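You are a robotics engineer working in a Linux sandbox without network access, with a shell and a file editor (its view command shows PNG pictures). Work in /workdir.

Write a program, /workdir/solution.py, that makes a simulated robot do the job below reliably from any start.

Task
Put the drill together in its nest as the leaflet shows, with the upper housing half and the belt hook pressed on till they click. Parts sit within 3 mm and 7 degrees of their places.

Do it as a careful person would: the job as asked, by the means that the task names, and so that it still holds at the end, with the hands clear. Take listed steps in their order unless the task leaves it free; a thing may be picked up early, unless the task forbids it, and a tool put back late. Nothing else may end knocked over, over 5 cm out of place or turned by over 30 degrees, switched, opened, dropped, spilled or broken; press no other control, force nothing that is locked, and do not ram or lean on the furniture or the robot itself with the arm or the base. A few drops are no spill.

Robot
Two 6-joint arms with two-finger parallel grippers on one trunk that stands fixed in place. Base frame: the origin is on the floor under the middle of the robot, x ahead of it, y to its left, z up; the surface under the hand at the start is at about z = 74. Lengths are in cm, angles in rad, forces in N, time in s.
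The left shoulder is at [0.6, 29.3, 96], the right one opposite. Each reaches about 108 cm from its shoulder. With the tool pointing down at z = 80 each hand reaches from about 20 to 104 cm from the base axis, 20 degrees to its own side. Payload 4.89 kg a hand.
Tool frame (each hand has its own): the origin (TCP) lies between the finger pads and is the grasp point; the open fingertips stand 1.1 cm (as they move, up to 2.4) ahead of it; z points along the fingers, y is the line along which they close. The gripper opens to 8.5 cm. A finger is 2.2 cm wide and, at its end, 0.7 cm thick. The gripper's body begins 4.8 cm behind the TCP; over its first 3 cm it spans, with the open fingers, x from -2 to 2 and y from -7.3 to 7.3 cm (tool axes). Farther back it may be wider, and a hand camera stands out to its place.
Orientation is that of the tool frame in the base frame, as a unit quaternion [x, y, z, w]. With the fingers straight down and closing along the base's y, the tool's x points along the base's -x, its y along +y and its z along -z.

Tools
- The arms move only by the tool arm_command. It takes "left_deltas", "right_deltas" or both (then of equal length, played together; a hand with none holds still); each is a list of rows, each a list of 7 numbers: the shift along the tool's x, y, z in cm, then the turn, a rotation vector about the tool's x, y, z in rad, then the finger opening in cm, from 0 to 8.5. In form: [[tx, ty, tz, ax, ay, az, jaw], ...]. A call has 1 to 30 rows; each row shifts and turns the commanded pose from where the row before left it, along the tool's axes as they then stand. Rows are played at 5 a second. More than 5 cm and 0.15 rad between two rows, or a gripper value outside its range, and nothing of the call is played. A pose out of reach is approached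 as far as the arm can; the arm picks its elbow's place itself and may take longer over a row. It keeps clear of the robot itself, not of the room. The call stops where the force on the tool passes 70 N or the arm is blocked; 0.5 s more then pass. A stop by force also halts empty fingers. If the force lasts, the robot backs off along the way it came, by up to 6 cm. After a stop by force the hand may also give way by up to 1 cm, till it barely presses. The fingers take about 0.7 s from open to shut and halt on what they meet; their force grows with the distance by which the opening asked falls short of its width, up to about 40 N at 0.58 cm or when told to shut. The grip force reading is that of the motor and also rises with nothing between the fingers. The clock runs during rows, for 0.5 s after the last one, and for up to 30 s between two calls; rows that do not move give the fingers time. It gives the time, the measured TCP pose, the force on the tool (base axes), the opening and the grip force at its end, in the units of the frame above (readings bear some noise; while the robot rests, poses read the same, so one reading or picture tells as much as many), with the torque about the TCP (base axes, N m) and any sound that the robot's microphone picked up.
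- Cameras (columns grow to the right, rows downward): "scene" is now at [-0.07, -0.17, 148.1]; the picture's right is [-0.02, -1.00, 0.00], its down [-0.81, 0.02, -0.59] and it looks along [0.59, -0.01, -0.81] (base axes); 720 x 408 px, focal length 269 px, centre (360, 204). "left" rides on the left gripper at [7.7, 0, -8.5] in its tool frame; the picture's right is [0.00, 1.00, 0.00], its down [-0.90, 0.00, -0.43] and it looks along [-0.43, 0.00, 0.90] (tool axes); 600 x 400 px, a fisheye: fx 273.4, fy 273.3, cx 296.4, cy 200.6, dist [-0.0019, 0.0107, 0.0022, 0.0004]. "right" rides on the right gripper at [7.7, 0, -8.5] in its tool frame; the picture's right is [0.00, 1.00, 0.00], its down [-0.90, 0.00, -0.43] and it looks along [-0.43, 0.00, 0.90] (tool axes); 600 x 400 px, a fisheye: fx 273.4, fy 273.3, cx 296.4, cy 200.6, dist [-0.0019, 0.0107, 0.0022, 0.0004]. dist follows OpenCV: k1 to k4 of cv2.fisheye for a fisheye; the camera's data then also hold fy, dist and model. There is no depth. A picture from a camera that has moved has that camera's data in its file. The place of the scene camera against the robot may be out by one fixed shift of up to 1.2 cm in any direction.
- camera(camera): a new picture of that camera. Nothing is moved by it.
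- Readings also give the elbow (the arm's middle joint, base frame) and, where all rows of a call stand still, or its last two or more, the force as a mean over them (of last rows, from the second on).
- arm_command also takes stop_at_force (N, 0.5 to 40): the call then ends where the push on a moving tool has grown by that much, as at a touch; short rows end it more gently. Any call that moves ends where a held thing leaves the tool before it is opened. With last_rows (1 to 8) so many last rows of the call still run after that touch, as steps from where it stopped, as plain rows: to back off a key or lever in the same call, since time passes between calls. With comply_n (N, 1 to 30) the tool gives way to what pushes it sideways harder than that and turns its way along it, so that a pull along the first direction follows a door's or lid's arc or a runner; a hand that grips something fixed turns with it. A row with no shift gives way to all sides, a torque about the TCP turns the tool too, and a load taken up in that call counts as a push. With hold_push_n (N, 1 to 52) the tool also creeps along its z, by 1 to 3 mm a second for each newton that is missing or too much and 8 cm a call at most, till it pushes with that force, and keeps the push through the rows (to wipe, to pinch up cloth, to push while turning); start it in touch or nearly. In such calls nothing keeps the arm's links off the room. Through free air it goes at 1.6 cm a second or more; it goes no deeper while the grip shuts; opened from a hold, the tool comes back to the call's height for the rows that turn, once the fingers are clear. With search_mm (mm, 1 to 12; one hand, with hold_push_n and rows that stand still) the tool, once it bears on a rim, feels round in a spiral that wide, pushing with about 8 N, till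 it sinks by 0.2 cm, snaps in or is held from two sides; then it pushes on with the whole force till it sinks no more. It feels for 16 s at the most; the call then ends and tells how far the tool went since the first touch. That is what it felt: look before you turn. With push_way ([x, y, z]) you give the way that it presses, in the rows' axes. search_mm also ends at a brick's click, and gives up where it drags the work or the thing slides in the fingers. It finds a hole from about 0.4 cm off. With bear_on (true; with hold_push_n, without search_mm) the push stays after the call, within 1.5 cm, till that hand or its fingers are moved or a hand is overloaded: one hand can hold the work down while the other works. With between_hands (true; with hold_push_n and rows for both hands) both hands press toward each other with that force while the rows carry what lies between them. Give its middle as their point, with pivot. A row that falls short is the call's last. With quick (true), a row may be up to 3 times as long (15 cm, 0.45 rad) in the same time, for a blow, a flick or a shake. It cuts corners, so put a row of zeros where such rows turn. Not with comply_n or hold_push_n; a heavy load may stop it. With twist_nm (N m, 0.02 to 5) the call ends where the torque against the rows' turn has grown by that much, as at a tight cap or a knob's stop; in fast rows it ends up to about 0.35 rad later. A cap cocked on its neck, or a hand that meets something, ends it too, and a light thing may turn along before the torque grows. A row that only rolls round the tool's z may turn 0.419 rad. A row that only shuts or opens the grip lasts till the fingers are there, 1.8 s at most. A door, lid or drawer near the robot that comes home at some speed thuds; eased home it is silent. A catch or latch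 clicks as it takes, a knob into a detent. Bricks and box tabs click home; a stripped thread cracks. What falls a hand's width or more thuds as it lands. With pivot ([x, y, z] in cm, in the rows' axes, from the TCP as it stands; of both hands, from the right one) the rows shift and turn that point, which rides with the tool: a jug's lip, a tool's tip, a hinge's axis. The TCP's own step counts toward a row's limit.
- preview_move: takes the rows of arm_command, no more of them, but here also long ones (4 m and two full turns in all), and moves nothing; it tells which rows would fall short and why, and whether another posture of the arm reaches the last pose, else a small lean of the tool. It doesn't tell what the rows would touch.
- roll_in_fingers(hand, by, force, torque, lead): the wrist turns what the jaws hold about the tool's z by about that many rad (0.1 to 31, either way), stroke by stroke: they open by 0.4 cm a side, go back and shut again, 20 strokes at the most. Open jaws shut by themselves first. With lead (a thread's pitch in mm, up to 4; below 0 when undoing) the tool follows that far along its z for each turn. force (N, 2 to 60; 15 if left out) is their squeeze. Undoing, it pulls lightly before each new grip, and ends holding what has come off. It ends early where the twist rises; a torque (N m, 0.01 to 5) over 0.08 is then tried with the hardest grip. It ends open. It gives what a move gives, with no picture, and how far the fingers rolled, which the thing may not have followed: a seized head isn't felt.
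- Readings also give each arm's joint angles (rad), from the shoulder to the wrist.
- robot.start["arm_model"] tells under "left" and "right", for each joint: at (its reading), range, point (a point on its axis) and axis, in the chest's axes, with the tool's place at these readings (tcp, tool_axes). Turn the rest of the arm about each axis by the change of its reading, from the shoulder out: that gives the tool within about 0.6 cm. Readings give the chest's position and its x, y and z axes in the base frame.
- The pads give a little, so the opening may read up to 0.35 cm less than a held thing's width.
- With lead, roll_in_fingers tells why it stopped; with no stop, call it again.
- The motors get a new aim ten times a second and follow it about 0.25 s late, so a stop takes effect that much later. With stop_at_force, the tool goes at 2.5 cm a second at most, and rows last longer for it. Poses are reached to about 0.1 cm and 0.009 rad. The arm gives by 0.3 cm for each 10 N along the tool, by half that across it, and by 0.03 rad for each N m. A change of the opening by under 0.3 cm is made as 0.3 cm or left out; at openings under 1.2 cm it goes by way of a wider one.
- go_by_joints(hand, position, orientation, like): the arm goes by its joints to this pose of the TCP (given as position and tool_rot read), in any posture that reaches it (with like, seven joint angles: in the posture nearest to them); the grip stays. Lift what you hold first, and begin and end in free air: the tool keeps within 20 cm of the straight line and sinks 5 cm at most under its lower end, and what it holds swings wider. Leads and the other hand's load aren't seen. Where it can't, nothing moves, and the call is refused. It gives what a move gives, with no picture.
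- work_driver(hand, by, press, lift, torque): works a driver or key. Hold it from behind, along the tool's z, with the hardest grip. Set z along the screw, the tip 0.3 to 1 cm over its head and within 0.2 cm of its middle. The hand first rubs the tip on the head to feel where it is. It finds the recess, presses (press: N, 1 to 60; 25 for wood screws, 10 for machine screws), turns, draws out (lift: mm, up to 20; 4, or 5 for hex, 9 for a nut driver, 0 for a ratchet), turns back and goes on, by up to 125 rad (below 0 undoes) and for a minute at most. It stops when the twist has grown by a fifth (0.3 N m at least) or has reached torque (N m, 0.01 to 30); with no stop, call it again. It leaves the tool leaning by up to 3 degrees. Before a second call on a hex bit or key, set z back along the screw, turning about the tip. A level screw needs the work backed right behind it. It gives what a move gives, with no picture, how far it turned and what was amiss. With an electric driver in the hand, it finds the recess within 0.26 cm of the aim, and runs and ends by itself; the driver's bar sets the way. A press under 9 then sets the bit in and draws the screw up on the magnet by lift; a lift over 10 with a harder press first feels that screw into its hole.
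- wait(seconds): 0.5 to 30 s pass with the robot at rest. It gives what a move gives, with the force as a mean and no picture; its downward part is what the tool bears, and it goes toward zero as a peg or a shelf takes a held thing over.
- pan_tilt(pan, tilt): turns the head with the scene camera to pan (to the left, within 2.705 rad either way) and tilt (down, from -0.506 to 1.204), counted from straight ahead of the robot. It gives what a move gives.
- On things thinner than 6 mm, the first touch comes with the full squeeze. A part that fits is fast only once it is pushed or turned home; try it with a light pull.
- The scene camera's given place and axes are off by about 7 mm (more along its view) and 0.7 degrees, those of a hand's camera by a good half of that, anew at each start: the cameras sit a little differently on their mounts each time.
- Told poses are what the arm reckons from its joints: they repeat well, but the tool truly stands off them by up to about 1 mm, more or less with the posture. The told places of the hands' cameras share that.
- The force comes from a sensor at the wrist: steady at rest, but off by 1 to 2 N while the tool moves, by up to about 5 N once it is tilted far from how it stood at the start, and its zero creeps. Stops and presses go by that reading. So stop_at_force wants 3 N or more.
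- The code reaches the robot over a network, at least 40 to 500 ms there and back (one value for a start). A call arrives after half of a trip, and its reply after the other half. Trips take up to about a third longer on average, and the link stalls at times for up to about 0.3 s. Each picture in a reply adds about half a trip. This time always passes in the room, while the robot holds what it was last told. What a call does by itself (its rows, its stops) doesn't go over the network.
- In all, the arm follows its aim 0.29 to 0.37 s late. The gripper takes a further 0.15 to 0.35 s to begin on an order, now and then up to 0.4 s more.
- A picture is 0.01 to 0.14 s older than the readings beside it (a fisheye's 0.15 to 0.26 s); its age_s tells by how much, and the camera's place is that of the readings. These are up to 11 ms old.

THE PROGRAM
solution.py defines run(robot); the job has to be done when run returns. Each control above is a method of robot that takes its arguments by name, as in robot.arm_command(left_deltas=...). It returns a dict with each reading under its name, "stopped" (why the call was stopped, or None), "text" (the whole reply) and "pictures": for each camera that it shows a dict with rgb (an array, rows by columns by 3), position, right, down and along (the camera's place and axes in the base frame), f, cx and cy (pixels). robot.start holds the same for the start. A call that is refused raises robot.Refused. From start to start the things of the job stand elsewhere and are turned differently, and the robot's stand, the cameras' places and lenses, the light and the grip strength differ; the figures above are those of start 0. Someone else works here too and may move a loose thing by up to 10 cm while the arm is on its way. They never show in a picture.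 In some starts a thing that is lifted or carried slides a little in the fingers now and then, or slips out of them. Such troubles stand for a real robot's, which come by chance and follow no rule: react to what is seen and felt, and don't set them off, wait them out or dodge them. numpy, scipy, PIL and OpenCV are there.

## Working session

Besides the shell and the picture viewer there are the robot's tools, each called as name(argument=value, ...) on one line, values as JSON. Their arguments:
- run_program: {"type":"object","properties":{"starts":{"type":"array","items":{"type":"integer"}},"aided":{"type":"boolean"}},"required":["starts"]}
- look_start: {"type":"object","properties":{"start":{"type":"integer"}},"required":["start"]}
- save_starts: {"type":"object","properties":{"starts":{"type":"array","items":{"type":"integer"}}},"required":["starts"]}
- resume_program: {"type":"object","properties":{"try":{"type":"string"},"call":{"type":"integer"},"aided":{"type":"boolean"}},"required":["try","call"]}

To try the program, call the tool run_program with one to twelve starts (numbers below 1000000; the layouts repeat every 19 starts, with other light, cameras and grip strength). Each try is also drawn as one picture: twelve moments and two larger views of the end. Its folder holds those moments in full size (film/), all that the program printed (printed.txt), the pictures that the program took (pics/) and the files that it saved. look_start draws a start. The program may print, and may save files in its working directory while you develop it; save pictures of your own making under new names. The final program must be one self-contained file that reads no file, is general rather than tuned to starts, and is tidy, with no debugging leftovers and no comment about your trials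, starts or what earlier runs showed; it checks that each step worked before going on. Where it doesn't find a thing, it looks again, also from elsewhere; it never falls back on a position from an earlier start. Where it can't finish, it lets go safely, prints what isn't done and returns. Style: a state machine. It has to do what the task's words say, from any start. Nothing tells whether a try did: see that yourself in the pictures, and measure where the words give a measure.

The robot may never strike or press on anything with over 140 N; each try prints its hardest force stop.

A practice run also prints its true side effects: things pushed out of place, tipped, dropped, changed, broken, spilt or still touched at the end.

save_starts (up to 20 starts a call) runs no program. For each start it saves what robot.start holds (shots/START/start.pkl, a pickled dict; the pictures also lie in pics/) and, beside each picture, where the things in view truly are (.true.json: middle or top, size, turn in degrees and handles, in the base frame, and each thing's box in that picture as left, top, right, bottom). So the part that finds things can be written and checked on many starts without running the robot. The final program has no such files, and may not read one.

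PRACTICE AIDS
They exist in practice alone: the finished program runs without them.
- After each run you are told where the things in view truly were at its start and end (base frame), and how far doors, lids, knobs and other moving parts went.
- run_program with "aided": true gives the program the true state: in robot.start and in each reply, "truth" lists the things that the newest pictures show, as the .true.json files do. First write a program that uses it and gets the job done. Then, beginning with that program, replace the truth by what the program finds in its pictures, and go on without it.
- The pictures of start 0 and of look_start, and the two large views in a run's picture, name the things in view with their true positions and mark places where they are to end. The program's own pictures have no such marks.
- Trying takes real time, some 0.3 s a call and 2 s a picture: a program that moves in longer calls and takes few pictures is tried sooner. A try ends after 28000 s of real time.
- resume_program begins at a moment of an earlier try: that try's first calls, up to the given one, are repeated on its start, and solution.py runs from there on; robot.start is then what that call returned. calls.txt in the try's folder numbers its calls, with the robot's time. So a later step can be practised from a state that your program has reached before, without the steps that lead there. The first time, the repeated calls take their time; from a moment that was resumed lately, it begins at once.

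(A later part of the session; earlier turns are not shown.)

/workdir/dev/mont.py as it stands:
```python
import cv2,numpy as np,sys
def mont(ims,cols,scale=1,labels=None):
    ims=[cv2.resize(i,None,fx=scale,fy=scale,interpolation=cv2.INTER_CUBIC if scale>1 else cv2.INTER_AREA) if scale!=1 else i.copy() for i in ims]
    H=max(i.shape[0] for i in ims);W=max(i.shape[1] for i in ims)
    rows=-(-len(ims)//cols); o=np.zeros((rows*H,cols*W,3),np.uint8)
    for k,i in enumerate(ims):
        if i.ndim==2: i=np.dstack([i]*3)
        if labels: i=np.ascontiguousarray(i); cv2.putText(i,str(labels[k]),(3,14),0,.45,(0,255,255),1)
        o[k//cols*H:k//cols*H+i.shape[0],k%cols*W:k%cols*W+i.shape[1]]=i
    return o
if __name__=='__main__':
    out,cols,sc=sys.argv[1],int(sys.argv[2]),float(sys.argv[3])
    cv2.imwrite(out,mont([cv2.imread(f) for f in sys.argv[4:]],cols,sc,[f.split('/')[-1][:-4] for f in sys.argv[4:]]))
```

```bash
cd /workdir; cat src/i_job.py src/g_plans.py
```

```text
# ----------------------------------------------------------------------------
# The job, as a state machine.
# ----------------------------------------------------------------------------

State = enum.Enum("State", "FIND_BENCH SURVEY CHOOSE SEARCH INSPECT TAKE SET_ASIDE PUT_IN "
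                           "LIFT_OUT STRAIGHTEN PRESS PRESS_AGAIN CHECK LOOK_INSIDE RECOVER FINISH DONE")

SEARCH_ORDER = (0, 8, 1, 4, 6, 2, 7, 9, 3, 5)   # The plainest parts first.
MOST_SEARCHES = 3
MOST_MISSES = 2
MOST_TRIES = 20
MOST_SETBACKS = 25


class Job(Worker):
    """Each state is a method of the same name that gives the next state."""

    def __init__(self, robot):
        super().__init__(robot)
        self.part = self.plan = None
        self.survey_views = []
        self.final = False
        self.setbacks = 0

    def run(self, state=State.FIND_BENCH):
        while state is not State.DONE:
            try:
                state = getattr(self, state.name.lower())()
            except (Setback, self.robot.Refused) as setback:
                print(f"{state.name}: {setback}")
                self.setbacks += 1
                if state is State.FINISH:
                    break
                state = State.RECOVER if self.setbacks < MOST_SETBACKS else State.FINISH
        self.report()

    def find_bench(self):
        """Find the nest and the leaflet, with more pictures if the first ones do not do."""
        scene, views = self.scene, self.first_views
        for y in (20, 35, 12):
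            fixture = scene.find_fixture(views)
            if fixture.quality > 0.35:
                scene.fixture.lies_at(fixture.pose)
                leaflet = scene.find_leaflet(views)
                if leaflet.quality > 0.5 and leaflet.share > 0.04:
                    scene.leaflet.lies_at(leaflet.pose)
                    return State.SURVEY
            outward = [pointing_down((58, y * arm.side), 110, 0) @ turn("y", -20) for arm in self.arms]
            views = views[-2:] + [self.look_from(arm, pose) for arm, pose in zip(self.arms, outward)]
        print("The nest and the leaflet are not to be seen.")
        return State.FINISH

    def survey(self):
        """Look over the bench, calibrate both cameras on the way, and find the parts.
        What shows only faintly from so far is left to the search."""
        scene, views, poses = self.scene, [], []
        for arm, first in zip(self.arms, self.first_views):
            own = [first] + self.look_over_bench(arm)
            poses.append(self.calibrate(arm, own))
            views += own
        scene.fixture.pose = between(*poses, 2)[0]
        scene.fixture.pose[2, 3] = TABLE
        for arm, pose in zip(self.arms, poses):
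            arm.mount.bias += scene.fixture.position - pose[:3, 3]
        scene.leaflet.lies_at(scene.find_leaflet(views).pose)
        for part in (scene.parts[i] for i in SEARCH_ORDER):
            matches = scene.search(part, views)
            if matches: note("survey", part, matches[0].pose, quality=matches[0].quality, merits=np.array([m.merit for m in matches[:2]]))  # dev
            if beyond_doubt(matches):
                part.lies_at(matches[0].pose)
        self.survey_views = views
        return State.CHOOSE

    def choose(self):
        """Pick the part to deal with next: a missing one, one in the way, or the next step's."""
        scene = self.scene
        for arm in self.arms:
            if arm.popped:
                print("A catch has sprung open.")
                arm.popped = scene.upper.seated = scene.hook.seated = False
        step = next((p for p in scene.parts if not p.seated), None)
        if step is None:
            return State.FINISH
        missing = [scene.parts[i] for i in SEARCH_ORDER if not scene.parts[i].found]
        if step.clicked and scene.at_goal(step) and not missing:
            self.part = step
            return State.PRESS_AGAIN
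        in_the_way = [p for p in reversed(scene.loose()) if (p is not step or p is scene.upper)
                      and gap(p, self.planner.room_for_drill(), 1.0) < 1.0]
        self.part = (missing + in_the_way + [step])[0]
        self.final = not missing and not in_the_way
        self.part.tries += 1
        note("choose", self.part, None, save=True)
        if self.part.tries > MOST_TRIES:
            return State.FINISH
        if missing:
            return State.SEARCH
        return State.LOOK_INSIDE if self.final and step is scene.upper else State.INSPECT

    def search(self):
        """Look for a part, and go close to each place where it seems to lie."""
        part, tried = self.part, []
        for views in self.sweeps(part):
            self.scene.review(views)
            matches = [match for match in self.scene.search(part, views)
                       if all(apart(match.pose, pose)[0] > 0.7 for pose in tried)]
            for match in matches[:3]:
                part.lies_at(match.pose)
                if self.measure(part, self.look_closely(self.nearest_arm(part.middle), part)):
                    return State.CHOOSE
                part.found = False
                tried.append(match.pose)
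        part.searches += 1
        if part.searches < MOST_SEARCHES:
            return State.CHOOSE
        print(f"The {part.name} is nowhere to be seen.")
        return State.FINISH

    def sweeps(self, part):
        """Sets of pictures that may show a part: round where it was last seen, then of the whole bench."""
        yield self.survey_views if part.last_seen is None else self.look_round(part.last_seen)
        for height, yaw in ((23, 35), (16, -35)):
            yield [view for arm in self.arms for view in self.look_over_bench(arm, height, yaw + 20 * part.searches)]

    def inspect(self):
        """Measure the part and its neighbours from close by, and plan the move."""
        part, scene = self.part, self.scene
        plan = self.planner.for_part(part, self.final, scene.bodies(part))
        views = self.look_closely(plan.arm if plan else self.nearest_arm(part.middle), part)
        scene.review(views, part)
        if not self.measure(part, views):
            part.lost(part.middle)
            return State.CHOOSE
        if self.final and part in scene.inner and scene.at_goal(part):
            part.seated = True
            return State.CHOOSE
        for other in scene.loose(part):
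            if other.small and gap(part, other, 4) < 4:
                self.measure(other, views)
        if not all(p.found for p in scene.parts):
            return State.CHOOSE
        self.plan = self.planner.for_part(part, self.final, scene.bodies(part))
        if self.plan:
            return State.TAKE
        self.part, self.final = self.planner.blocker(part, self.final), False
        if self.part is None or self.part.tries > MOST_TRIES:
            raise Setback(f"there is no way to take the {part.name}")
        self.part.tries += 1
        return State.INSPECT

    def take(self):
        plan = self.plan
        if not self.still_there(plan):
            plan.part.lost(plan.part.middle)
        if not all(p.found for p in self.scene.parts):
            return State.CHOOSE
        self.grasp(plan)
        if not plan.part.small:
            self.measure_load(plan, plan.arm.look())
        return State.PUT_IN if plan.final else State.SET_ASIDE

    def set_aside(self):
        """Lay the load on its free spot."""
        plan = self.plan
        view = self.look_from(plan.arm, shift(z=4) @ plan.tool_at_target())
        self.measure_load(plan, view)
        self.make_sure_of_room(plan, [view])
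        if self.lower_onto(plan, 0.6) > 0.6:
            raise Setback(f"something is under the {plan.part.name}")
        self.let_go(plan)
        return State.CHOOSE

    def put_in(self):
        """Lower the load into its place, feeling for it if it catches on a rim. That way the upper
        half could knock other parts, and the selector rock the housing, so they are first aimed anew."""
        plan, part = self.plan, self.plan.part
        plan.arm.clicked = False
        self.make_sure_of_room(plan, self.aim(plan))
        caught = self.lower_onto(plan, part.travel + 0.3) > part.proud + 0.27
        if caught and (plan.misses or part not in (self.scene.upper, self.scene.selector)):
            self.feel_in(plan)
        if plan.arm.popped and not plan.arm.clicked:
            raise Setback("the housing has to be closed again first")
        if plan.height_left() > part.proud + 0.27:
            return State.LIFT_OUT
        if part.proud:
            return State.PRESS
        self.let_go(plan)
        return State.STRAIGHTEN if part is self.scene.selector else State.CHECK

    def lift_out(self):
        """Raise a load that has not gone in."""
        plan = self.plan
        plan.arm.move(shift(z=plan.part.travel + 1) @ plan.arm.pose, stride=0.4)
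        plan.misses += 1
        if plan.misses > MOST_MISSES:
            raise Setback(f"the {plan.part.name} does not go in")
        return State.PUT_IN

    def straighten(self):
        """The selector's tab can tip it outward in its slot, by too little for the pictures to show."""
        self.stand_up(self.plan.arm, self.plan.target[:3, 3])
        return State.CHECK

    def press(self):
        """Press the load home. Without a click it is put in once more, and then left to the fingertips."""
        plan = self.plan
        note("prepress", plan.part, None, save=True)
        plan.part.clicked = self.push_home(plan.arm)
        note("pressed", plan.part, None, left=plan.height_left(), clicked=plan.arm.clicked)
        if not plan.part.clicked and (not plan.misses or plan.height_left() > 0.2):
            return State.LIFT_OUT
        self.let_go(plan)
        return State.CHECK

    def press_again(self):
        """Press with the fingertips on a part that sits right but may not be fast."""
        self.part.clicked |= self.push_with_fingertips(self.plan.arm, self.part)
        return State.CHECK if self.part.clicked else State.CHOOSE

    def check(self):
        """See whether the part sits in its place, and is fast if it has to be."""
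        part, scene = self.part, self.scene
        views = self.look_closely(self.plan.arm, part)
        sits = self.sits_right(part, views)
        part.seated = part.clicked if part.proud else sits
        if part.clicked and not sits:
            part.lies_at(scene.goal_of(part))
        if part is scene.lower and sits:
            part.pose = levelled(part.pose, scene.goal_of(part)[2, 3])
        scene.review(views)
        print(f"{part.name}: {'in place' if part.seated else 'not in place yet'}")
        return State.PRESS_AGAIN if sits and not part.seated else State.CHOOSE

    def look_inside(self):
        """Make sure that the inner parts still sit right before the housing is closed."""
        scene, arm = self.scene, self.plan.arm
        views = self.look_closely(arm, scene.lower)
        for part in scene.inner:
            part.seated = self.sits_right(part, views) or self.sits_right(part, self.look_closely(arm, part))
        return State.INSPECT if all(part.seated for part in scene.inner) else State.CHOOSE

    def recover(self):
        """Get the hands clear, and lay down what is still held."""
        if not self.scene.leaflet.found:
            return State.FIND_BENCH
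        if self.plan is None:
            return State.CHOOSE if any(p.found for p in self.scene.parts) else State.SURVEY
        plan, arm = self.plan, self.plan.arm
        held = arm.load and self.holds(plan)
        arm.failures.append((plan.aim if held else plan.start) @ plan.grip.pose)
        if held:
            arm.move(shift(z=arm.lift_needed(arm.pose, CRUISE + 1.5)) @ arm.pose, stride=1.0)
            plan.target, plan.final = self.planner.spot_for_load(plan), False
            if plan.target is None:
                raise Setback(f"there is no spot for the {plan.part.name}")
            arm.travel(shift(z=4) @ plan.tool_at_target(), self.scene.bodies())
            self.lower_onto(plan, 2.0)
            self.let_go(plan)
            return State.CHOOSE
        if arm.load:
            plan.part.lost(arm.pose[:3, 3])
            arm.load = None
        if arm.lift_needed(arm.pose, CRUISE + 2) > 0:
            arm.set_jaw(max(plan.opening, arm.width))
            self.withdraw(arm)
        return State.CHOOSE

    def finish(self):
        """Let go of anything held, at the height of what is under it, and get the hands clear."""
        for arm in self.arms:
            if arm.load:
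                arm.move(shift(z=TABLE - arm.bodies_at(arm.pose)[1].lowest()) @ arm.pose, stride=0.4, stop_at_force=5)
                self.let_go(self.plan)
            self.park(arm)
        return State.DONE

    def report(self):
        left = [part.name for part in self.scene.parts if not part.seated]
        print(f"Not done: {', '.join(left)}." if left else "The drill is put together.")


def run(robot):
    Job(robot).run()
# ----------------------------------------------------------------------------
# Planning how to take a part and where to put it.
# ----------------------------------------------------------------------------

APPROACH = 2.5      # The last stretch to a part goes along the fingers.
ROOM_FOR_DRILL = Shape([box((-7, 14.5), (4, 10.5), (-5, 5), "orange"), box((-5, 5), (-10.5, 4), (-5, 5), "orange")],
                       spacing=1.0, patch=1.0)
LET_GO = 0.7        # How much wider than a part the fingers open to let it go.


class Grip:
    """A pose of the tool in a part's frame, with the width between the pads and the
    middle of what they cover."""

    def __init__(self, pose, width, pinch, worth, final):
        self.pose, self.width, self.pinch, self.worth, self.final = pose, width, pinch, worth, final
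        self.tips = carry(pose, [(x, y * (width / 2 + 1), finger_reach(width)) for x in (-1.1, 1.1) for y in (-1, 1)])


@functools.lru_cache(maxsize=None)
def grips_on(part):
    """The grips whose pads cover enough of a handle's faces."""
    grips = []
    for handle in part.handles:
        for name, sign, pitch in itertools.product(handle.axes, (1, -1), range(0, 360, 15)):
            axis = "xyz".index(name)
            closing, along = sign * np.eye(3)[axis], np.eye(3)[axis - 1]
            turned = pose_of(rotation=np.c_[np.cross(closing, along), closing, along]) @ turn("y", pitch)
            face = (np.indices((11, 11, 11)).reshape(3, -1).T - 5) / 5.5
            x, _, z = (face[face[:, axis] == 0] * handle.half @ turned[:3, :3]).T
            width, area = 2 * handle.half[axis], 4 * handle.half.prod() / handle.half[axis]
            asides = (0, 0.4, -0.4, 0.7, -0.7, 1.0, -1.0) if part.small else (0,)
            for aside, tip in itertools.product(asides, np.arange(z.min(), z.max() + 0.5, 0.12)):
                held = (abs(x - aside) < 1.1) & (z < tip) & (z > tip - 3)
                if area * held.mean() > (0.07 if part.small else 0.9):
                    worth = np.log(min(area * held.mean(), 2.5)) - 0.5 * abs(aside) - 0.05 * abs(tip) - handle.cost
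                    pose = handle.pose @ turned @ shift(aside, 0, tip - finger_reach(width))
                    pinch = carry(handle.pose @ turned, (x[held].mean(), 0, z[held].mean()))
                    grips.append(Grip(pose, width, pinch, worth, name in handle.final))
    return grips


class Plan:
    """An arm takes a part by a grip and brings it to a target pose."""

    def __init__(self, arm, part, grip, opening, target, final):
        self.arm, self.part, self.grip, self.opening = arm, part, grip, opening
        self.start, self.aim, self.target, self.final = part.pose, target, target, final
        self.misses = 0

    def tool_at_target(self):
        return self.target @ inverse(self.arm.load.pose)

    def height_left(self):
        return self.arm.pose[2, 3] - self.tool_at_target()[2, 3]


class Planner:
    """Finds the plans that keep hands and parts clear of everything else."""

    def __init__(self, scene, arms):
        self.scene, self.arms = scene, arms

    @staticmethod
    def fits(arm, tools, opening, obstacles, margin):
        return (all(arm.stands_clear(tool, obstacles) for tool in (tools[0], shift(z=9) @ tools[0]))
                and all(clearance(hand_at(tool, opening), obstacles, margin) >= margin for tool in tools))

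    def opening_for(self, arm, pose, grip, obstacles, margin):
        """The opening with which the arm can get at a part, if there is one."""
        tool = pose @ grip.pose
        before = tool @ shift(z=-APPROACH)
        if not self.fits(arm, [tool], grip.width, obstacles, min(margin, 0.12)):
            return None
        for extra in (1.6, 0.8):
            way = [tool @ shift(z=-margin), before, *(shift(z=z) @ p for p in (tool, before) for z in (2, 4.5))]
            if self.fits(arm, way, grip.width + extra, obstacles, margin):
                return grip.width + extra
        return None

    def can_put(self, arm, tool, grip, obstacles, margin):
        way = [shift(z=z) @ tool for z in (0, 1.5, 3.5, 6)]
        return self.fits(arm, way, grip.width + LET_GO, obstacles, margin)

    def candidates(self, part, pose, target, final):
        """The grips that point downward at both ends of a move, the best first."""
        grips = [g for g in grips_on(part) if g.final or not final]
        poses, tips = np.array([g.pose for g in grips]), np.array([g.tips for g in grips])
        worth = np.array([g.worth for g in grips])
        for place, limit, cost in ((pose, 65, 0.012), (target, 32 if final else 65, 0.05 if final else 0.02)):
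            tools = place @ poses
            lean = np.degrees(np.arccos(-tools[:, 2, 2].clip(-1, 1)))
            floor = Body(part.shape, place).lowest() - (0 if place is target else 0.5)
            if final and place is target and part.small:
                floor = max(floor, self.scene.lower.position[2])
            room = carry(place, tips)[..., 2].min(1) - floor
            bad = (lean > limit) | (abs(tools[:, 2, 1]) > 0.55) | (room < 0.08)
            worth = np.where(bad, -np.inf, worth - cost * lean - (0 if final else 4) * (0.35 - room).clip(0))
        return [(worth[i], grips[i]) for i in np.argsort(-worth) if np.isfinite(worth[i])]

    def best(self, part, pose, targets, final, obstacles):
        """The best plan that brings a part from a pose to one of the targets."""
        options = [(worth + arm.ease(pose @ grip.pose) + arm.ease(target @ grip.pose), arm, grip, target)
                   for target in targets for worth, grip in self.candidates(part, pose, target, final)
                   for arm in self.arms]
        options = sorted((o for o in options if np.isfinite(o[0])), key=lambda o: -o[0])
        opening_for = functools.lru_cache(maxsize=None)(
            lambda arm, grip, margin: self.opening_for(arm, pose, grip, obstacles, margin))
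        for margin, slack in ((0.4, 0.8), (0.15, 9)):
            for worth, arm, grip, target in options:
                if worth < options[0][0] - slack:
                    break
                if opening_for(arm, grip, margin) and self.can_put(arm, target @ grip.pose, grip, obstacles, 0.07):
                    return Plan(arm, part, grip, opening_for(arm, grip, margin), target, final)
        return None

    def direct(self, part, pose, obstacles):
        """A plan that puts a part straight into its place."""
        target = shift(z=part.drop) @ self.scene.goal_of(part)
        return self.best(part, pose, [target @ twin for twin in part.twins], True, obstacles)

    def room_for_drill(self):
        return Body(ROOM_FOR_DRILL, self.scene.fixture.pose @ HOUSING_IN_NEST)

    def free_spots(self, part, rest, obstacles):
        """Poses on the bare table with room for the hand all round, the handiest first."""
        frame = self.scene.fixture.pose
        room = 4.5 if part.small else 3.0
        places = carry(frame, np.stack(np.meshgrid(*(np.arange(a + 9, b - 9, 3.0) for a, b in BENCH), [0]), -1))
        places = [p for p in places.reshape(-1, 3)
                  if all(np.isfinite(arm.ease(shift(*p[:2], TABLE + 2) @ DOWN)) for arm in self.arms)]
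        places.sort(key=lambda p: np.linalg.norm(p[:2] - (50, 0)) + 0.4 * np.linalg.norm(p - part.position))
        for place in places:
            poses = [shift(*place[:2]) @ turn("z", yaw) @ lying(part.shape, rest, TABLE) for yaw in range(0, 360, 45)]
            poses = [p for p in poses
                     if all(gap(Body(part.shape, p), o, room) >= room for o in [*obstacles, self.room_for_drill()])]
            if poses:
                yield poses

    def aside(self, part, obstacles):
        """A plan that lays a part on a free spot, set upright or nearer to it if it can."""
        for rest in rests_towards_upright(part, part.pose):
            twins = [t for t in part.twins if (rest @ t)[2, :3] @ part.pose[2, :3] > -0.25]
            twins = {tuple((rest @ t)[2, :3].round() + 0): t for t in twins}.values()
            for spots in itertools.islice(self.free_spots(part, rest, obstacles), 0, 12, 4):
                plan = self.best(part, part.pose, [s @ t for s in spots for t in twins], False, obstacles)
                if plan:
                    return plan
        return None

    def for_part(self, part, final, obstacles):
        return (final and self.direct(part, part.pose, obstacles)) or self.aside(part, obstacles)

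    def blocker(self, part, final):
        """The loose part without which there would be a plan for this one."""
        near = sorted(self.scene.loose(part), key=lambda other: gap(part, other, 8))
        return next((other for other in near if gap(part, other, 8) < 8
                     and self.for_part(part, final, self.scene.bodies(part, other))), None)

    def spot_for_load(self, plan):
        """A free spot on which an arm can lay down what it holds."""
        arm, obstacles = plan.arm, self.scene.bodies()
        for rest in rests_towards_upright(plan.part, arm.pose @ arm.load.pose):
            for spots in itertools.islice(self.free_spots(plan.part, rest, obstacles), 8):
                for spot in sorted(spots, key=lambda s: -arm.ease(s @ inverse(arm.load.pose))):
                    tool = spot @ inverse(arm.load.pose)
                    if (self.can_put(arm, tool, plan.grip, obstacles, 0.02)
                            and arm.route_to(shift(z=4) @ tool, obstacles)):
                        return spot
        return None


def rests_towards_upright(part, pose):
    """The rests that a part can be given in one move, the most upright first."""
    up = pose[2, :3]
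    rests = [rest @ twin for rest in (part.stance, *part.rests[1:]) for twin in part.twins]
    upright = max(part.twins, key=lambda twin: twin[2, :3] @ up)
    near = sorted((r for r in rests if r[2, :3] @ up > -0.25),
                  key=lambda r: -(r[2, :3] @ upright[2, :3] + 0.3 * r[2, :3] @ up))
    return near[:1] + [r for r in near[1:] if r[2, :3] @ up > 0.85][:1] or [part.stance]
```

```bash
cd /workdir; ls start0/pics; cat src/b_models.py
```

```text
030: runs are PARALLEL in this 4GB sandbox; 8 at once thrashed memory and 7 were cut (33,35,74,37,38,58,42 used; 22 ok). Use <=5 per call
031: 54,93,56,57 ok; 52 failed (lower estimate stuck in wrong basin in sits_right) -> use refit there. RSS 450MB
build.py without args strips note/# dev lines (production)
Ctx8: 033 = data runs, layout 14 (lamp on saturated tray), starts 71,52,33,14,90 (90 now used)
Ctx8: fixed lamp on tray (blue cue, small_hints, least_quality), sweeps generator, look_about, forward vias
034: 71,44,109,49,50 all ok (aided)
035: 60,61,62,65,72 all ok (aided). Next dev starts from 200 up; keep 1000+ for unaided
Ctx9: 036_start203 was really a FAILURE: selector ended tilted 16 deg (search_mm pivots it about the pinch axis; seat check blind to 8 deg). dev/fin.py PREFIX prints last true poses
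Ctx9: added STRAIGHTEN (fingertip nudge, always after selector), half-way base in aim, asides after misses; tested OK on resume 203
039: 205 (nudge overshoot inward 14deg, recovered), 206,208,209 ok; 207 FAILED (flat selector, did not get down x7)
000_left.json
000_left.png
000_right.json
000_right.png
000_scene.json
000_scene.png
# ----------------------------------------------------------------------------
# Models of the hand, the fixtures and the parts.
# ----------------------------------------------------------------------------

def finger_reach(opening):
    """How far the fingertips stand ahead of the TCP; they swing out as they close."""
    return np.sqrt(5.715 ** 2 - (opening / 2 - 0.6) ** 2) - 3.28


def hand_solids(opening):
    half, tip = opening / 2, finger_reach(opening)
    solids = [prism([(-3.4, -12), (-4.2, -7.5), (-2.2, -4.7), (2.2, -4.7), (4.2, -7.5), (3.4, -12)],
                    -2.1, 2.1, "black", axis=0)]
    for s in (-1, 1):
        solids += [
            box(about(1.1), sorted((s * half, s * (half + 0.66))), (tip - 3.74, tip), "black"),
            prism([(s * (half + 0.7), tip - 0.5), (s * (half + 1.35), tip - 0.7),
                   (s * (half + 1.5), tip - 3.75), (s * (half + 0.7), tip - 3.75)], -0.8, 0.8, "black", axis=0),
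            prism([(s * (half + 0.2), tip - 3.7), (s * (half + 1.4), tip - 3.4), (s * 2.2, -7.2),
                   (s * 0.7, -7.2)], -2, 2, "black", axis=0),
            prism([(s * (half + 1.0), tip - 3.7), (s * (half + 3.0), tip - 3.8), (s * 7.0, -8),
                   (s * 5.2, -8)], -1.6, 1.6, "black", axis=0)]
    return solids


@functools.lru_cache(maxsize=None)
def hand_shape(opening):
    """The gripper with its camera and wrist, for keeping clear of things."""
    bulk = [prism(circle(4.2, count=8), -30, -9.5, "black"),
            box((3, 9.8), about(1.5), (-11.8, -8.2), "black"),
            box((-5.6, -3), about(1.8), (-12, -8.4), "black")]
    return Shape(hand_solids(opening) + bulk, spacing=0.5, patch=2.5)


def pads_shape(opening):
    """The fingers with the edges of their pads, which the camera always has in sight."""
    solids = hand_solids(opening)
    for i, solid in enumerate(solids):
        solid.shown = i in (1, 5)
    return Shape([s for s in solids if s.corners[:, 0].max() > 1], spacing=0.15, patch=3)


def leaflet_shape():
    return Shape([prism([(-9.65, 0), (9.65, 0), (3.8, 26.5)], -21, 21, "paper", axis=0)],
                 spacing=1.0, patch=2.0)


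def post(axis, face, side, middle, half):
    """A post of the nest: its chamfered face stands at `face`, its back towards `side`."""
    outline = [(face, 0.7), (face, 4.57), (face + 0.4 * side, 5.18),
               (face + 0.81 * side, 5.18), (face + 0.81 * side, 0.7)]
    return prism(outline, *about(half, middle), "cream", axis=axis)


def walls(xs, ys, top, width=0.22):
    """The four walls of a pocket on the tray, from its inside."""
    wide = np.add(xs, (-width, width))
    sides = [(wide, (ys[0] - width, ys[0])), (wide, (ys[1], ys[1] + width)),
             ((wide[0], xs[0]), ys), ((xs[1], wide[1]), ys)]
    return [box(*side, (0.5, top), "cream") for side in sides]


def saddle(xs, middle, radius, axis_height, floor):
    """A half ring on a block, which bears the drive unit."""
    angles = np.radians(np.linspace(-172, -8, 6))
    ring = np.c_[np.cos(angles), np.sin(angles)]
    inner, outer = (ring * r + (middle, axis_height) for r in (radius, radius + 0.8))
    pieces = [prism([inner[i], inner[i + 1], outer[i + 1], outer[i]], *xs, "cream", axis=0)
              for i in range(5)]
    return pieces + [box(xs, about(2.25, middle), (floor, axis_height - radius), "cream")]


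BENCH = ((-63, 69), (-35, 37))
CHAMFER = 0.09      # The plates rise by this much over their visible edges.
NEST_PLATE = 0.7
PLATES = [((-9.2, 15.19), (-11.29, 12.32), NEST_PLATE, "plate"),
          ((18, 44.96), (-10.68, -0.3), 0.52, "cream"),
          ((19.69, 41.27), (3.92, 11.1), 0.52, "cream")]


def fixture_shape():
    """The nest, the tray and the cradle, which are bolted down together."""
    solids = [box(xs, ys, (0, top), colour) for xs, ys, top, colour in PLATES]
    solids += [box(np.add(xs, (0.3, -0.3)), np.add(ys, (0.3, -0.3)), (0, top + CHAMFER), colour, shown=False)
               for xs, ys, top, colour in PLATES]
    solids += [box(about(0.35, x), about(0.35, y), (top, top + 0.25), "metal", shown=False)
               for xs, ys, top, _ in PLATES
               for x, y in rectangle(np.add(xs, (0.8, -0.8)), np.add(ys, (0.8, -0.8)))]
    solids += [post(1, -5.27, -1, -8.52, 0.75), post(1, 3.66, 1, -8.52, 0.75),
               post(1, -7.08, -1, 7.33, 1.0), post(0, -9.74, -1, -4.1, 0.7),
               post(0, -9.74, -1, 2.49, 0.7), post(0, 10.4, 1, -1.61, 1.0),
               post(0, 4.43, -1, 3.79, 0.61),
               box((-2.61, -0.62), (5.91, 8.7), (0.7, 1.42), "cream"),
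               box((3.48, 4.09), (6.15, 8.5), (0.7, 1.69), "cream"),
               box((-23.8, -17.8), (5.4, 8.25), (0, 0.65), "cream"),
               box(about(0.93, 41.47), about(0.63, -7.95), (0.5, 1.9), "cream")]
    solids += saddle((9.8, 11), 7.33, 2.15, 4.8, 0.7)
    solids += saddle((22.3, 23.3), 7.5, 1.95, 3.6, 0.5) + saddle((36.2, 37.2), 7.5, 2.15, 3.6, 0.5)
    for xs, ys in [((20.85, 23.15), (-4.95, -2.0)), ((30.4, 32.62), (-5.5, -1.87)),
                   ((38.05, 41.92), (-3.78, -2.22)), ((26.35, 27.7), (-9.1, -7.45)),
                   ((34.18, 36.82), (-8.62, -7.92))]:
        solids += walls(xs, ys, 1.0)
    return Shape(solids, spacing=0.5, patch=1.0)


BARREL = [(-6.2, 5.15, 8.6, 2.0), (-5.8, 4.27, 9.45, 2.52), (-4.58, 3.95, 9.74, 3.11),
          (-2, 3.86, 9.85, 3.3), (2, 3.9, 9.8, 3.2), (4.5, 4.06, 9.66, 2.95),
          (5.7, 4.24, 9.46, 2.75), (6.2, 4.46, 9.22, 2.42)]
HANDLE = [(4.2, -2.9, 2.45, 2.63), (2.85, -2.47, 1.5, 2.18), (-0.4, -3.2, 1, 2.3),
          (-3.3, -3.77, 0.22, 2.16), (-5.1, -3.96, 0.22, 2.21), (-6.5, -4.1, 1, 2.82)]
FOOT = [(-6.2, -4.05, 1.7, 2.8), (-7.05, -4.2, 3.6, 3.45), (-8.1, -4.35, 4.41, 4.0),
        (-9.83, -4.38, 4.44, 4.04), (-10.12, -4.19, 4.27, 3.76)]


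def lower_half_shape():
    """The open half. Its inside counts as filled up to the rims of the pockets."""
    solids = []
    for axis, stations, power in ((0, BARREL, 2.6), (1, HANDLE, 2.55), (1, FOOT, 6.2)):
        below = [(place, a, b, 0.4 - height) for place, a, b, height in stations]
        solids += loft(axis, below, power, ["orange"] * (len(below) - 1), base=-0.4, shown=False)
    rims = [[(-6.11, 8.56), (-5.71, 9.32), (-4.6, 9.6), (-2, 9.71), (0.4, 9.72)],
            [(3.2, 9.58), (4.5, 9.52), (5.7, 9.33), (6.15, 9.11)],
            [(6.15, 4.57), (5.7, 4.37), (4.5, 4.2), (0.45, 4)],
            [(-2, 3.99), (-4.51, 4.08), (-5.72, 4.38), (-6.12, 5.09)],
            [(-2.67, 3.85), (-2.33, 2.84), (-3.3, -1.41), (-3.63, -3.3), (-3.96, -6.4),
             (-4.21, -8.11), (-4.23, -10), (-2.35, -10.02)],
            [(2.1, 3.9), (1.36, 2.84)],
            [(1.08, 1.45), (0.86, -0.39), (0.08, -3.3), (0.08, -5.12), (0.86, -6.51)],
            [(3.54, -7.16), (4.27, -8.12), (4.28, -10), (2.4, -10.01)]]
    pockets = [((-1.92, 0.34), (0.21, 3.07)), ((-2.71, -0.56), (-4.55, -0.97)),
               ((-2.45, 1.3), (-9.5, -8.01)), ((2.29, 3.54), (-9.23, -7.67)),
               ((0.6, 3.09), (9.38, 9.89))]
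    lines = [e for rim in rims for e in strip(rim, 0.29, 0)]
    lines += [e for xs, ys in pockets for e in frame(xs, ys, 0.15, -0.38)]
    for pin in ((-3.87, 4.58), (-1.78, -5.65), (-3.36, -8.74)):
        solids.append(prism(circle(0.25, pin, 6), -0.4, 0.5, "orange", shown=False))
        lines += line(circle(0.39, pin, 8), 0, True)
    return Shape(solids, lines, spacing=0.25, patch=0.7)


def upper_half_shape():
    solids = loft(0, BARREL, 2.6, ["dark"] * 2 + ["orange"] * 5, seams=(2, 7))
    solids += loft(1, HANDLE, 2.55, ["orange"] + ["dark"] * 3 + ["orange"], seams=(1, 4))
    solids += loft(1, FOOT, 6.2, ["orange"] * 4, seams=(2, 3, 4))
    solids.append(box((-0.47, 0.53), (-9.35, -8.59), (3.9, 4.55), "orange"))
    stripe = [(2.85, -1.21, 0.2, 2.11), (-0.4, -1.88, -0.36, 2.3), (-3.3, -2.51, -1.05, 2.14),
              (-5.1, -2.62, -1.12, 2.1)]
    solids += loft(1, [(y, a, b, 0.2) for y, a, b, _ in stripe], 9, ["orange"] * 3, base=2.1, shown=False)
    lines = line([(a, y, z) for y, a, _, z in stripe]) + line([(b, y, z) for y, _, b, z in stripe])
    lines += line(rectangle((-0.88, 2.11), (6.53, 7.41)), 3.28, True)
    lines += line(circle(0.24, (-1.77, -5.64), 6), 2.43, True)
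    lines += line(circle(0.24, (-3.36, -8.72), 6), 3.95, True)
    lines += line([(x, -10.13, z) for x, z in ((-2.33, 0), (-2.33, 1.49), (2.39, 1.49), (2.39, 0))], facing=(0, -1, 0))
    for x in -3.95 + 0.54 * np.arange(4):
        lines += strip([(x, 5.95), (x, 7.8)], 0.22, 3.21)
    return Shape(solids, lines, spacing=0.25, patch=0.7)


def drive_shape():
    pieces = [(-9.6, 1.8, 1.8, "black"), (-8.94, 1.8, 1.8, "metal"), (-7.37, 1.8, 1.8, "metal"),
              (-5.64, 1.8, 1.8, "metal"), (-5.3, 2.25, 2.25, "black"), (-2.78, 2.25, 2.25, "metal"),
              (-1.82, 2.25, 2.25, "black"), (-0.85, 1.79, 1.79, "metal"), (0.97, 2.52, 2.28, "black"),
              (3.3, 2.1, 2.07, "black"), (7.78, 1.6, 0.55, "metal")]
    ends = [piece[0] for piece in pieces[1:]] + [8.95]
    return Shape([cone((x, end), (first, last), colour)
                  for (x, first, last, colour), end in zip(pieces, ends)], spacing=0.4, patch=0.8)


def trigger_shape():
    button = [(1.45, -0.9), (1.96, -0.9), (2.2, -0.66), (2.2, 1.05), (1.96, 1.29), (1.45, 1.29),
              (1.21, 1.05), (1.21, -0.66)]
    return Shape([box((-2.25, -0.22), about(1.32), about(0.93), "black"),
                  box((-1.96, -0.53), (-1.01, 0.4), (0.93, 0.96), "metal"),
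                  box((-0.22, 1.21), (0.19, 0.84), about(0.15), "metal"),
                  prism(button, -0.45, 0.45, "red", smooth=True)], spacing=0.15)


def controller_shape():
    fins = [box(about(1.0), about(0.09, 0.517 * i), (0.08, 0.88), "metal") for i in range(-3, 4)]
    return Shape([box(about(1.0), about(1.7), (-0.87, -0.06), "green"),
                  box(about(1.0), about(1.68), (-0.06, 0.08), "metal")] + fins, spacing=0.2)


def terminal_shape():
    strips = [box(about(0.12, x), about(0.63), about(1.02), "gold") for x in (-1.2, -0.4, 0.4, 1.2)]
    return Shape([box(about(1.76), about(0.62), about(1.37), "blue")] + strips, spacing=0.2)


def lamp_shape():
    return Shape([box(about(0.53), about(0.675), about(0.92), "white"),
                  box(about(0.54), about(0.31), about(0.31), "yellow")], spacing=0.12)


def selector_shape():
    return Shape([box(about(1.175), (-0.45, 0), about(0.85), "ember"),
                  box(about(0.56), (0, 0.45), about(0.28), "ember")], spacing=0.15)


def bar_shape():
    return Shape([box(about(0.49), about(0.29), about(2.74), "green"),
                  box(about(0.71), about(0.43), about(0.55), "green")], spacing=0.2)


def hook_shape():
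    strap = [(-1.38, 0.56), (0.47, 0.56), (1.67, -0.56), (2.07, -0.56), (2.86, 0.08)]
    return Shape([box(about(0.84), (-2.86, -1.38), (-0.7, 0.6), "black")]
                 + [prism([a, b, (b[0], b[1] - 0.1), (a[0], a[1] - 0.1)], -0.71, 0.71, "metal", axis=0)
                    for a, b in zip(strap, strap[1:])], spacing=0.15)
```

View /workdir/runs/041_start208/film.png

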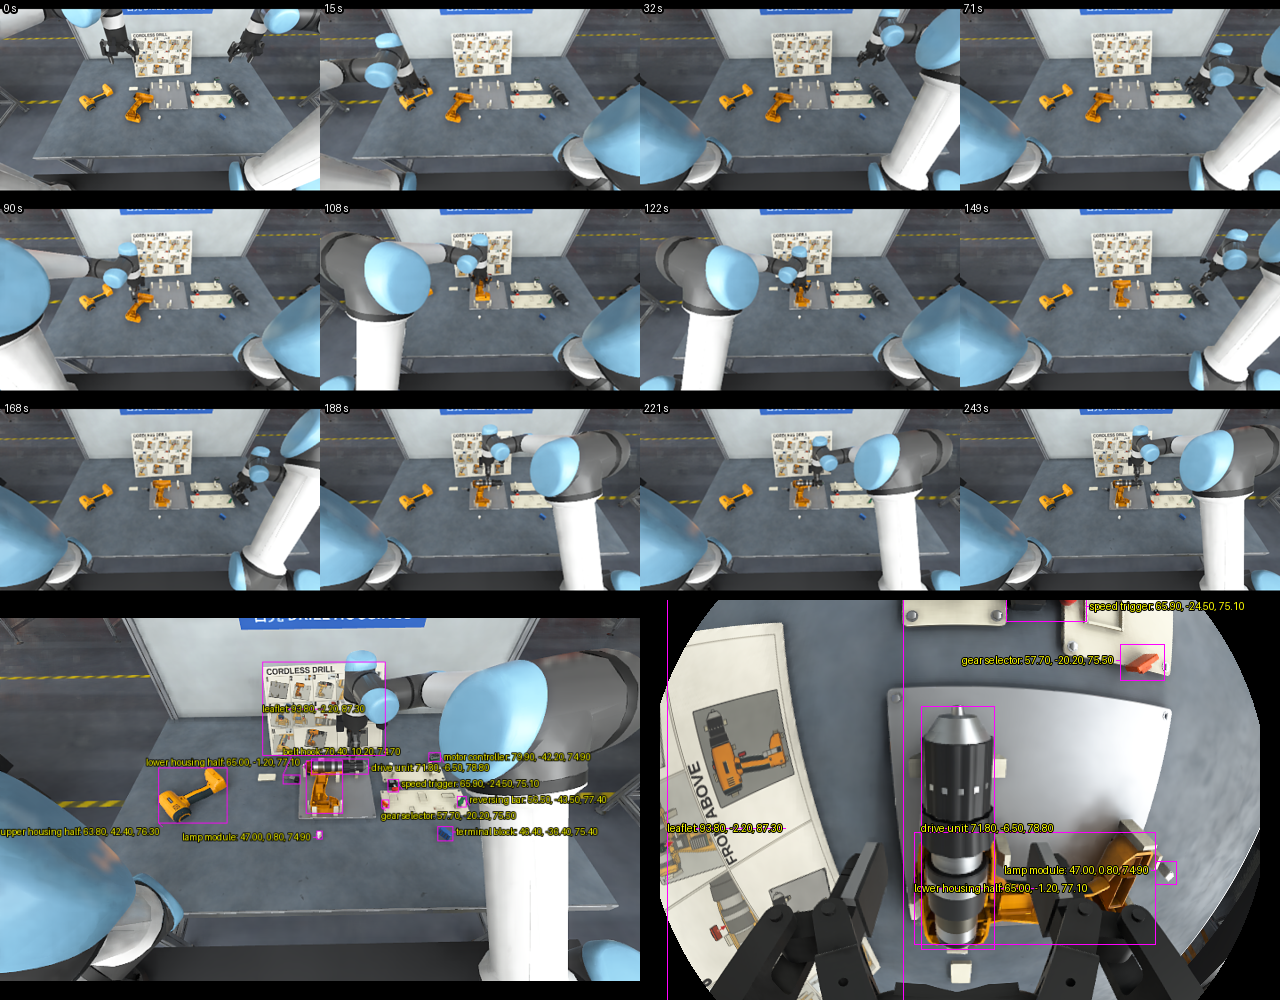

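```bash
cd /workdir; ls runs | head -20; for r in runs/00[1-4]*; do echo $r; ls $r/pics | head -30 | tr '\n' ' '; echo; done; ls v | head -50; cat dev/lib.py
```

```text
002_start1
003_start0
004_start0
005_start2
006_start0
007_start12
007_start6
007_start8
008_start0
009_start0
010_start0
010_start4
011_start1
011_start10
011_start2
011_start3
011_start5
011_start6
011_start7
011_start8
runs/002_start1

runs/003_start0

runs/004_start0

a.png
all0.pkl
all1.pkl
b.png
bench0.pkl
bench1.pkl
c0.txt
c1.txt
close0.pkl
close0_old.pkl
close1.pkl
close1_old.pkl
col0.pkl
col1.pkl
find0.pkl
find1.pkl
o1
o1.txt
o2.txt
p1.txt
p2.txt
plan.txt
sc0.png
sc1.png
sc2.png
survey.txt
import sys,pickle,glob,json,os
sys.path.insert(0,'/workdir/dev')
for _f in sorted(glob.glob('/workdir/src/*.py')): exec(compile(open(_f).read(),_f,'exec'))
def note(*a,**k): pass
from mont import mont
np.set_printoptions(precision=2,suppress=True,linewidth=160)
def load(f,ba=True):
    L=pickle.load(open(f'/workdir/runs/{f}/log.pkl','rb')); M={'left':Mount(),'right':Mount()}
    V=[]
    for l in L:
        v=View(l['pic'],M[l['hand']],l['w']); v.tag=l['tag']; v.truth={t['name']:t for t in l['truth'] or []}; v.l=l; V.append(v)
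    if os.path.exists(f'/workdir/runs/{f}/cal.pkl'):
        C=pickle.load(open(f'/workdir/runs/{f}/cal.pkl','rb'))
        for h in M: M[h].pose=C[h][0]
        for v in V: v.F=C[v.l['hand']][1]
    elif os.path.exists(f'/workdir/runs/{f}/mount.pkl'): V[0].mount.pose=pickle.load(open(f'/workdir/runs/{f}/mount.pkl','rb'))
    elif ba and os.path.exists(f'/workdir/runs/{f}/ba.pkl'):
        x=pickle.load(open(f'/workdir/runs/{f}/ba.pkl','rb'))[0]
        if np.linalg.norm(x[:3])<1: V[0].mount.pose=pose_of(x[:3],spin(x[3:]))
    return V
def gam(i,g=.7): return (255*(i/255.)**g).astype(np.uint8)
def overlay(view,bodies,sc=3,crop=None,others=(),g=.7,size=None,mask=None,dots=True):
    im=gam(view.rgb,g)[...,::-1]
    if crop is not None:
        c,r=crop; c=np.asarray(c); px=view.pixels(c); rp=int(r*273/np.linalg.norm(c-view.eye))+1; x0,y0=int(px[0])-rp,int(px[1])-rp
        if size: sc=size/(2*rp)
        im=cv2.warpAffine(im,np.array([[sc,0,-x0*sc+(sc-1)/2],[0,sc,-y0*sc+(sc-1)/2]]),(int(round(2*rp*sc)),)*2,flags=cv2.INTER_CUBIC)
    else: x0=y0=0; im=cv2.resize(im,None,fx=sc,fy=sc,interpolation=cv2.INTER_CUBIC)
    im=np.ascontiguousarray(im)
    for k,b in enumerate(bodies):
        s=edges_in_view(view,b,list(others)+list(bodies))
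        for p in (view.pixels(carry(b.pose_in(view),b.shape.points[s]))-[x0,y0])*sc+(sc-1)/2:
            cv2.circle(im,(int(p[0]*16),int(p[1]*16)),12 if sc>2 else 6,[(255,0,255),(0,255,0),(255,255,0),(0,0,255)][k%4],-1,shift=4)
    return im
def fitparams(make,th,groups,reaches=(4,3,2,1.5,1.5),mounts=(),sig=.3,fixed=(),lens=False,verbose=True,mask=None):
    """make(th)->Shape ; groups: list of (views, body, leeway, others). Optimises shape parameters, poses, mounts."""
    th=dict(th); names=[k for k in th if k not in fixed]; th0=dict(th); nb=len(groups); pri=[g[1].pose.copy() for g in groups]
    spread=np.concatenate([g[2] for g in groups]+[leeway(.6,.6,.7,.7)]*len(mounts)+[np.full(len(names),sig)]+([np.array([3,3,3,.02])] if lens else []))
    K=1/np.maximum(spread,1e-5)**2; k0=6*(nb+len(mounts)); tot=np.zeros(4)
    for reach in reaches:
        sh=make(th); dS=[(make({**th,n:th[n]+1e-3}).segments-sh.segments)/1e-3 for n in names]
        dP=np.array([d[sh.index,0]*(1-sh.share[:,None])+d[sh.index,1]*sh.share[:,None] for d in dS]).reshape(len(names),len(sh.index),3)
        R=[];Mi=[];W=[]
        for i,(views,b,_,others) in enumerate(groups):
            b.shape=sh
            for v in views:
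                s=edges_in_view(v,b,others)
                if len(s)<4: continue
                pose=b.pose_in(v); pts,px,n,sl=edge_geometry(v,pose,sh,s); off,sure=edge_offsets(v,px,n,reach)
                row=np.zeros((len(s),len(spread))); fr=v.tool[:3,:3] if b.held else np.eye(3)
                row[:,6*i:6*i+6]=np.c_[sl@fr,np.cross(pts-pose[:3,3],sl)@fr]
                if v.mount in mounts:
                    k=6*(nb+list(mounts).index(v.mount)); fr=v.told[:3,:3]; row[:,k:k+6]=-np.c_[sl@fr,np.cross(pts-v.eye,sl)@fr]
                row[:,k0:k0+len(names)]=np.einsum('pnk,nk->np',dP[:,s],sl@pose[:3,:3])
                if lens:
                    d=px-v.centre; row[:,-4:]=np.c_[n,(d*n).sum(1)/273,(d*n).sum(1)*(d**2).sum(1)/273**2]
                R.append(row);Mi.append(off);W.append(sure*.5)
        R=np.vstack(R);Mi=np.concatenate(Mi);W=np.concatenate(W)
        drift=np.concatenate([step_between(p,g[1].pose) for p,g in zip(pri,groups)]+[step_between(np.eye(4),m.pose) for m in mounts]+[np.array([th[n]-th0[n] for n in names])]+([tot] if lens else []))
        st=np.zeros(len(spread))
        for sc in (.7*reach,.4*reach,.3*reach):
            w=W/(1+((Mi-R@st)/sc)**2)**2; H=(R.T*w)@R+np.diag(K); st=np.linalg.solve(H,R.T@(w*Mi)-K*drift)
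        for t,c in zip([g[1] for g in groups]+list(mounts),st[:k0].reshape(-1,6)): t.pose=nudged(t.pose,c)
        for n,d in zip(names,st[k0:]): th[n]+=d
        if lens:
            tot+=st[-4:]
            for v in {id(v):v for g in groups for v in g[0]}.values(): v.centre=v.centre+st[-4:-2]; v.focal=v.focal+st[-2]; v.distortion=v.distortion+[st[-1],0,0,0]
    sh=make(th)
    for g in groups: g[1].shape=sh
    if verbose:
        sd=np.sqrt(np.diag(np.linalg.inv(H)))[k0:]
        print('res',np.median(abs(Mi[W>.3])).round(2),'n',len(Mi),'lens',tot if lens else '')
        print(', '.join(f"{n}={th[n]:.2f}"+('?' if e>.03 else '') for n,e in zip(names,sd)))
        for g in groups: print(' pose',g[1].pose[:3,3],Rotation.from_matrix(g[1].pose[:3,:3]).as_euler('xyz',degrees=True))
        for m in mounts: print(' mount',m.pose[:3,3],np.degrees(step_between(np.eye(4),m.pose)[3:]))
    return th
RUNS=[r.split('/')[-1] for r in sorted(glob.glob('/workdir/runs/01[012]_start*'),key=lambda r:int(r.split('start')[1]))]
def err(p,pose,t):
    c=carry(pose,p.shape.middle); d=c-t['centre']
    best=None
    for tw in p.twins:
        R=(pose@tw)[:3,:3]; tilt=np.degrees(np.arccos(np.clip(R[2,2],-1,1))); yaw=(heading(R[:,0])-t['yaw']+180)%360-180
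        if 'drive' in p.name: tilt=t['tilt']
        if abs(R[2,0])>.9: yaw=0
        e=abs(tilt-t['tilt'])+abs(yaw)
        if best is None or e<best[0]: best=(e,tilt-t['tilt'],yaw)
    return d,best[1],best[2]
class FakeRobot:
    class Refused(Exception): pass
    def __init__(s): s.start=pickle.load(open('/workdir/shots/0/start.pkl','rb'))
def restored(run,n):
    d=pickle.load(open(f'/workdir/runs/{run}/state_{n}.pkl','rb')) if isinstance(n,int) else n
    w=Job(FakeRobot()); P=w.scene.parts
    if d['plan']:
        a,p,g,wd,o,t,f=d['plan'][:7]; w.plan=Plan(w.arms[a],P[p],Grip(g,wd,d['plan'][7] if len(d['plan'])>7 else carry(g,(0,0,finger_reach(wd)-.4)),0,f),o,t,f)
    for a,(p,b,o,j,l) in zip(w.arms,d['m']):
        a.mount.pose,a.mount.bias,a.offset,a.jaw=p,b,o,j
        if l is not None: a.load=Body(w.plan.part.shape,l,True)
    for b,(p,f,s,l) in zip([w.scene.fixture,w.scene.leaflet]+P,d['b']): b.pose,b.found,b.seated,b.last_seen=p,f,s,l
    w.part=None if d['part'] is None else P[d['part']]; w.final=d['final']
    if 'r' in d: w.arms[0].readings.update(d['r'])
    return w
def put_arm(arm,pose,width=None):
    arm.offset=np.zeros(6); p=shift(*-arm.mount.bias)@pose
    arm.readings[arm.name+'_position']=p[:3,3]; arm.readings[arm.name+'_tool_rot']=Rotation.from_matrix(p[:3,:3]).as_quat()
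    if width is not None: arm.readings[arm.name+'_grip_width']=width
def logs(run):
    f=open(f'/workdir/runs/{run}/views.pkl','rb'); L=[]
    while True:
        try: L.append(pickle.load(f))
        except EOFError: return L
def revive(run,l):
    w=restored(run,l['state']); V=[]
    for d in l['views']:
        v=View.__new__(View); v.rgb=d['rgb']; v.reading=d['reading']; v.mount=w.arms[d['hand']].mount; v.opening=d['opening']; v.focal=d['focal']; v.centre=d['centre']; v.distortion=d['distortion']; v.cache={}; v.loads=[]; V.append(v)
    return w,V
def pics(run,M=None):
    M=M or {'left':Mount(),'right':Mount()}; V=[]
    for f in sorted(glob.glob(f'/workdir/runs/{run}*/pics/*.json')):
        h=f[:-5].split('_')[-1]
        if h not in M: continue
        d=json.load(open(f)); d['rgb']=cv2.imread(f[:-5]+'.png')[...,::-1].copy(); V.append(View(d,M[h],8.5))
    return V
def shots(run,w,lo,hi,opening=8.5):
    """views of the camera calls lo<n<=hi"""
    C=[int(l.split()[0]) for l in open(f'/workdir/runs/{run}/calls.txt') if 'camera' in l]
    F=[f for f in sorted(glob.glob(f'/workdir/runs/{run}/pics/*.json'),key=lambda f:int(f.split('/')[-1].split('_')[0])) if not f.split('/')[-1].startswith('000')]
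    C=C[len(C)-len(F):]; V=[]
    for n,f in zip(C,F):
        if lo<n<=hi:
            d=json.load(open(f)); d['rgb']=cv2.imread(f[:-5]+'.png')[...,::-1].copy(); V.append(View(d,w.arms[int('right' in f)].mount,opening))
    return V
def sheet(ims,n=4):
    ims=list(ims)+[ims[0]*0]*(-len(ims)%n)
    cv2.imwrite('/workdir/v/a.png',np.vstack([np.hstack(ims[i:i+n]) for i in range(0,len(ims),n)]))ls: cannot access 'runs/002_start1/pics': No such file or directory
ls: cannot access 'runs/003_start0/pics': No such file or directory
ls: cannot access 'runs/004_start0/pics': No such file or directory
```

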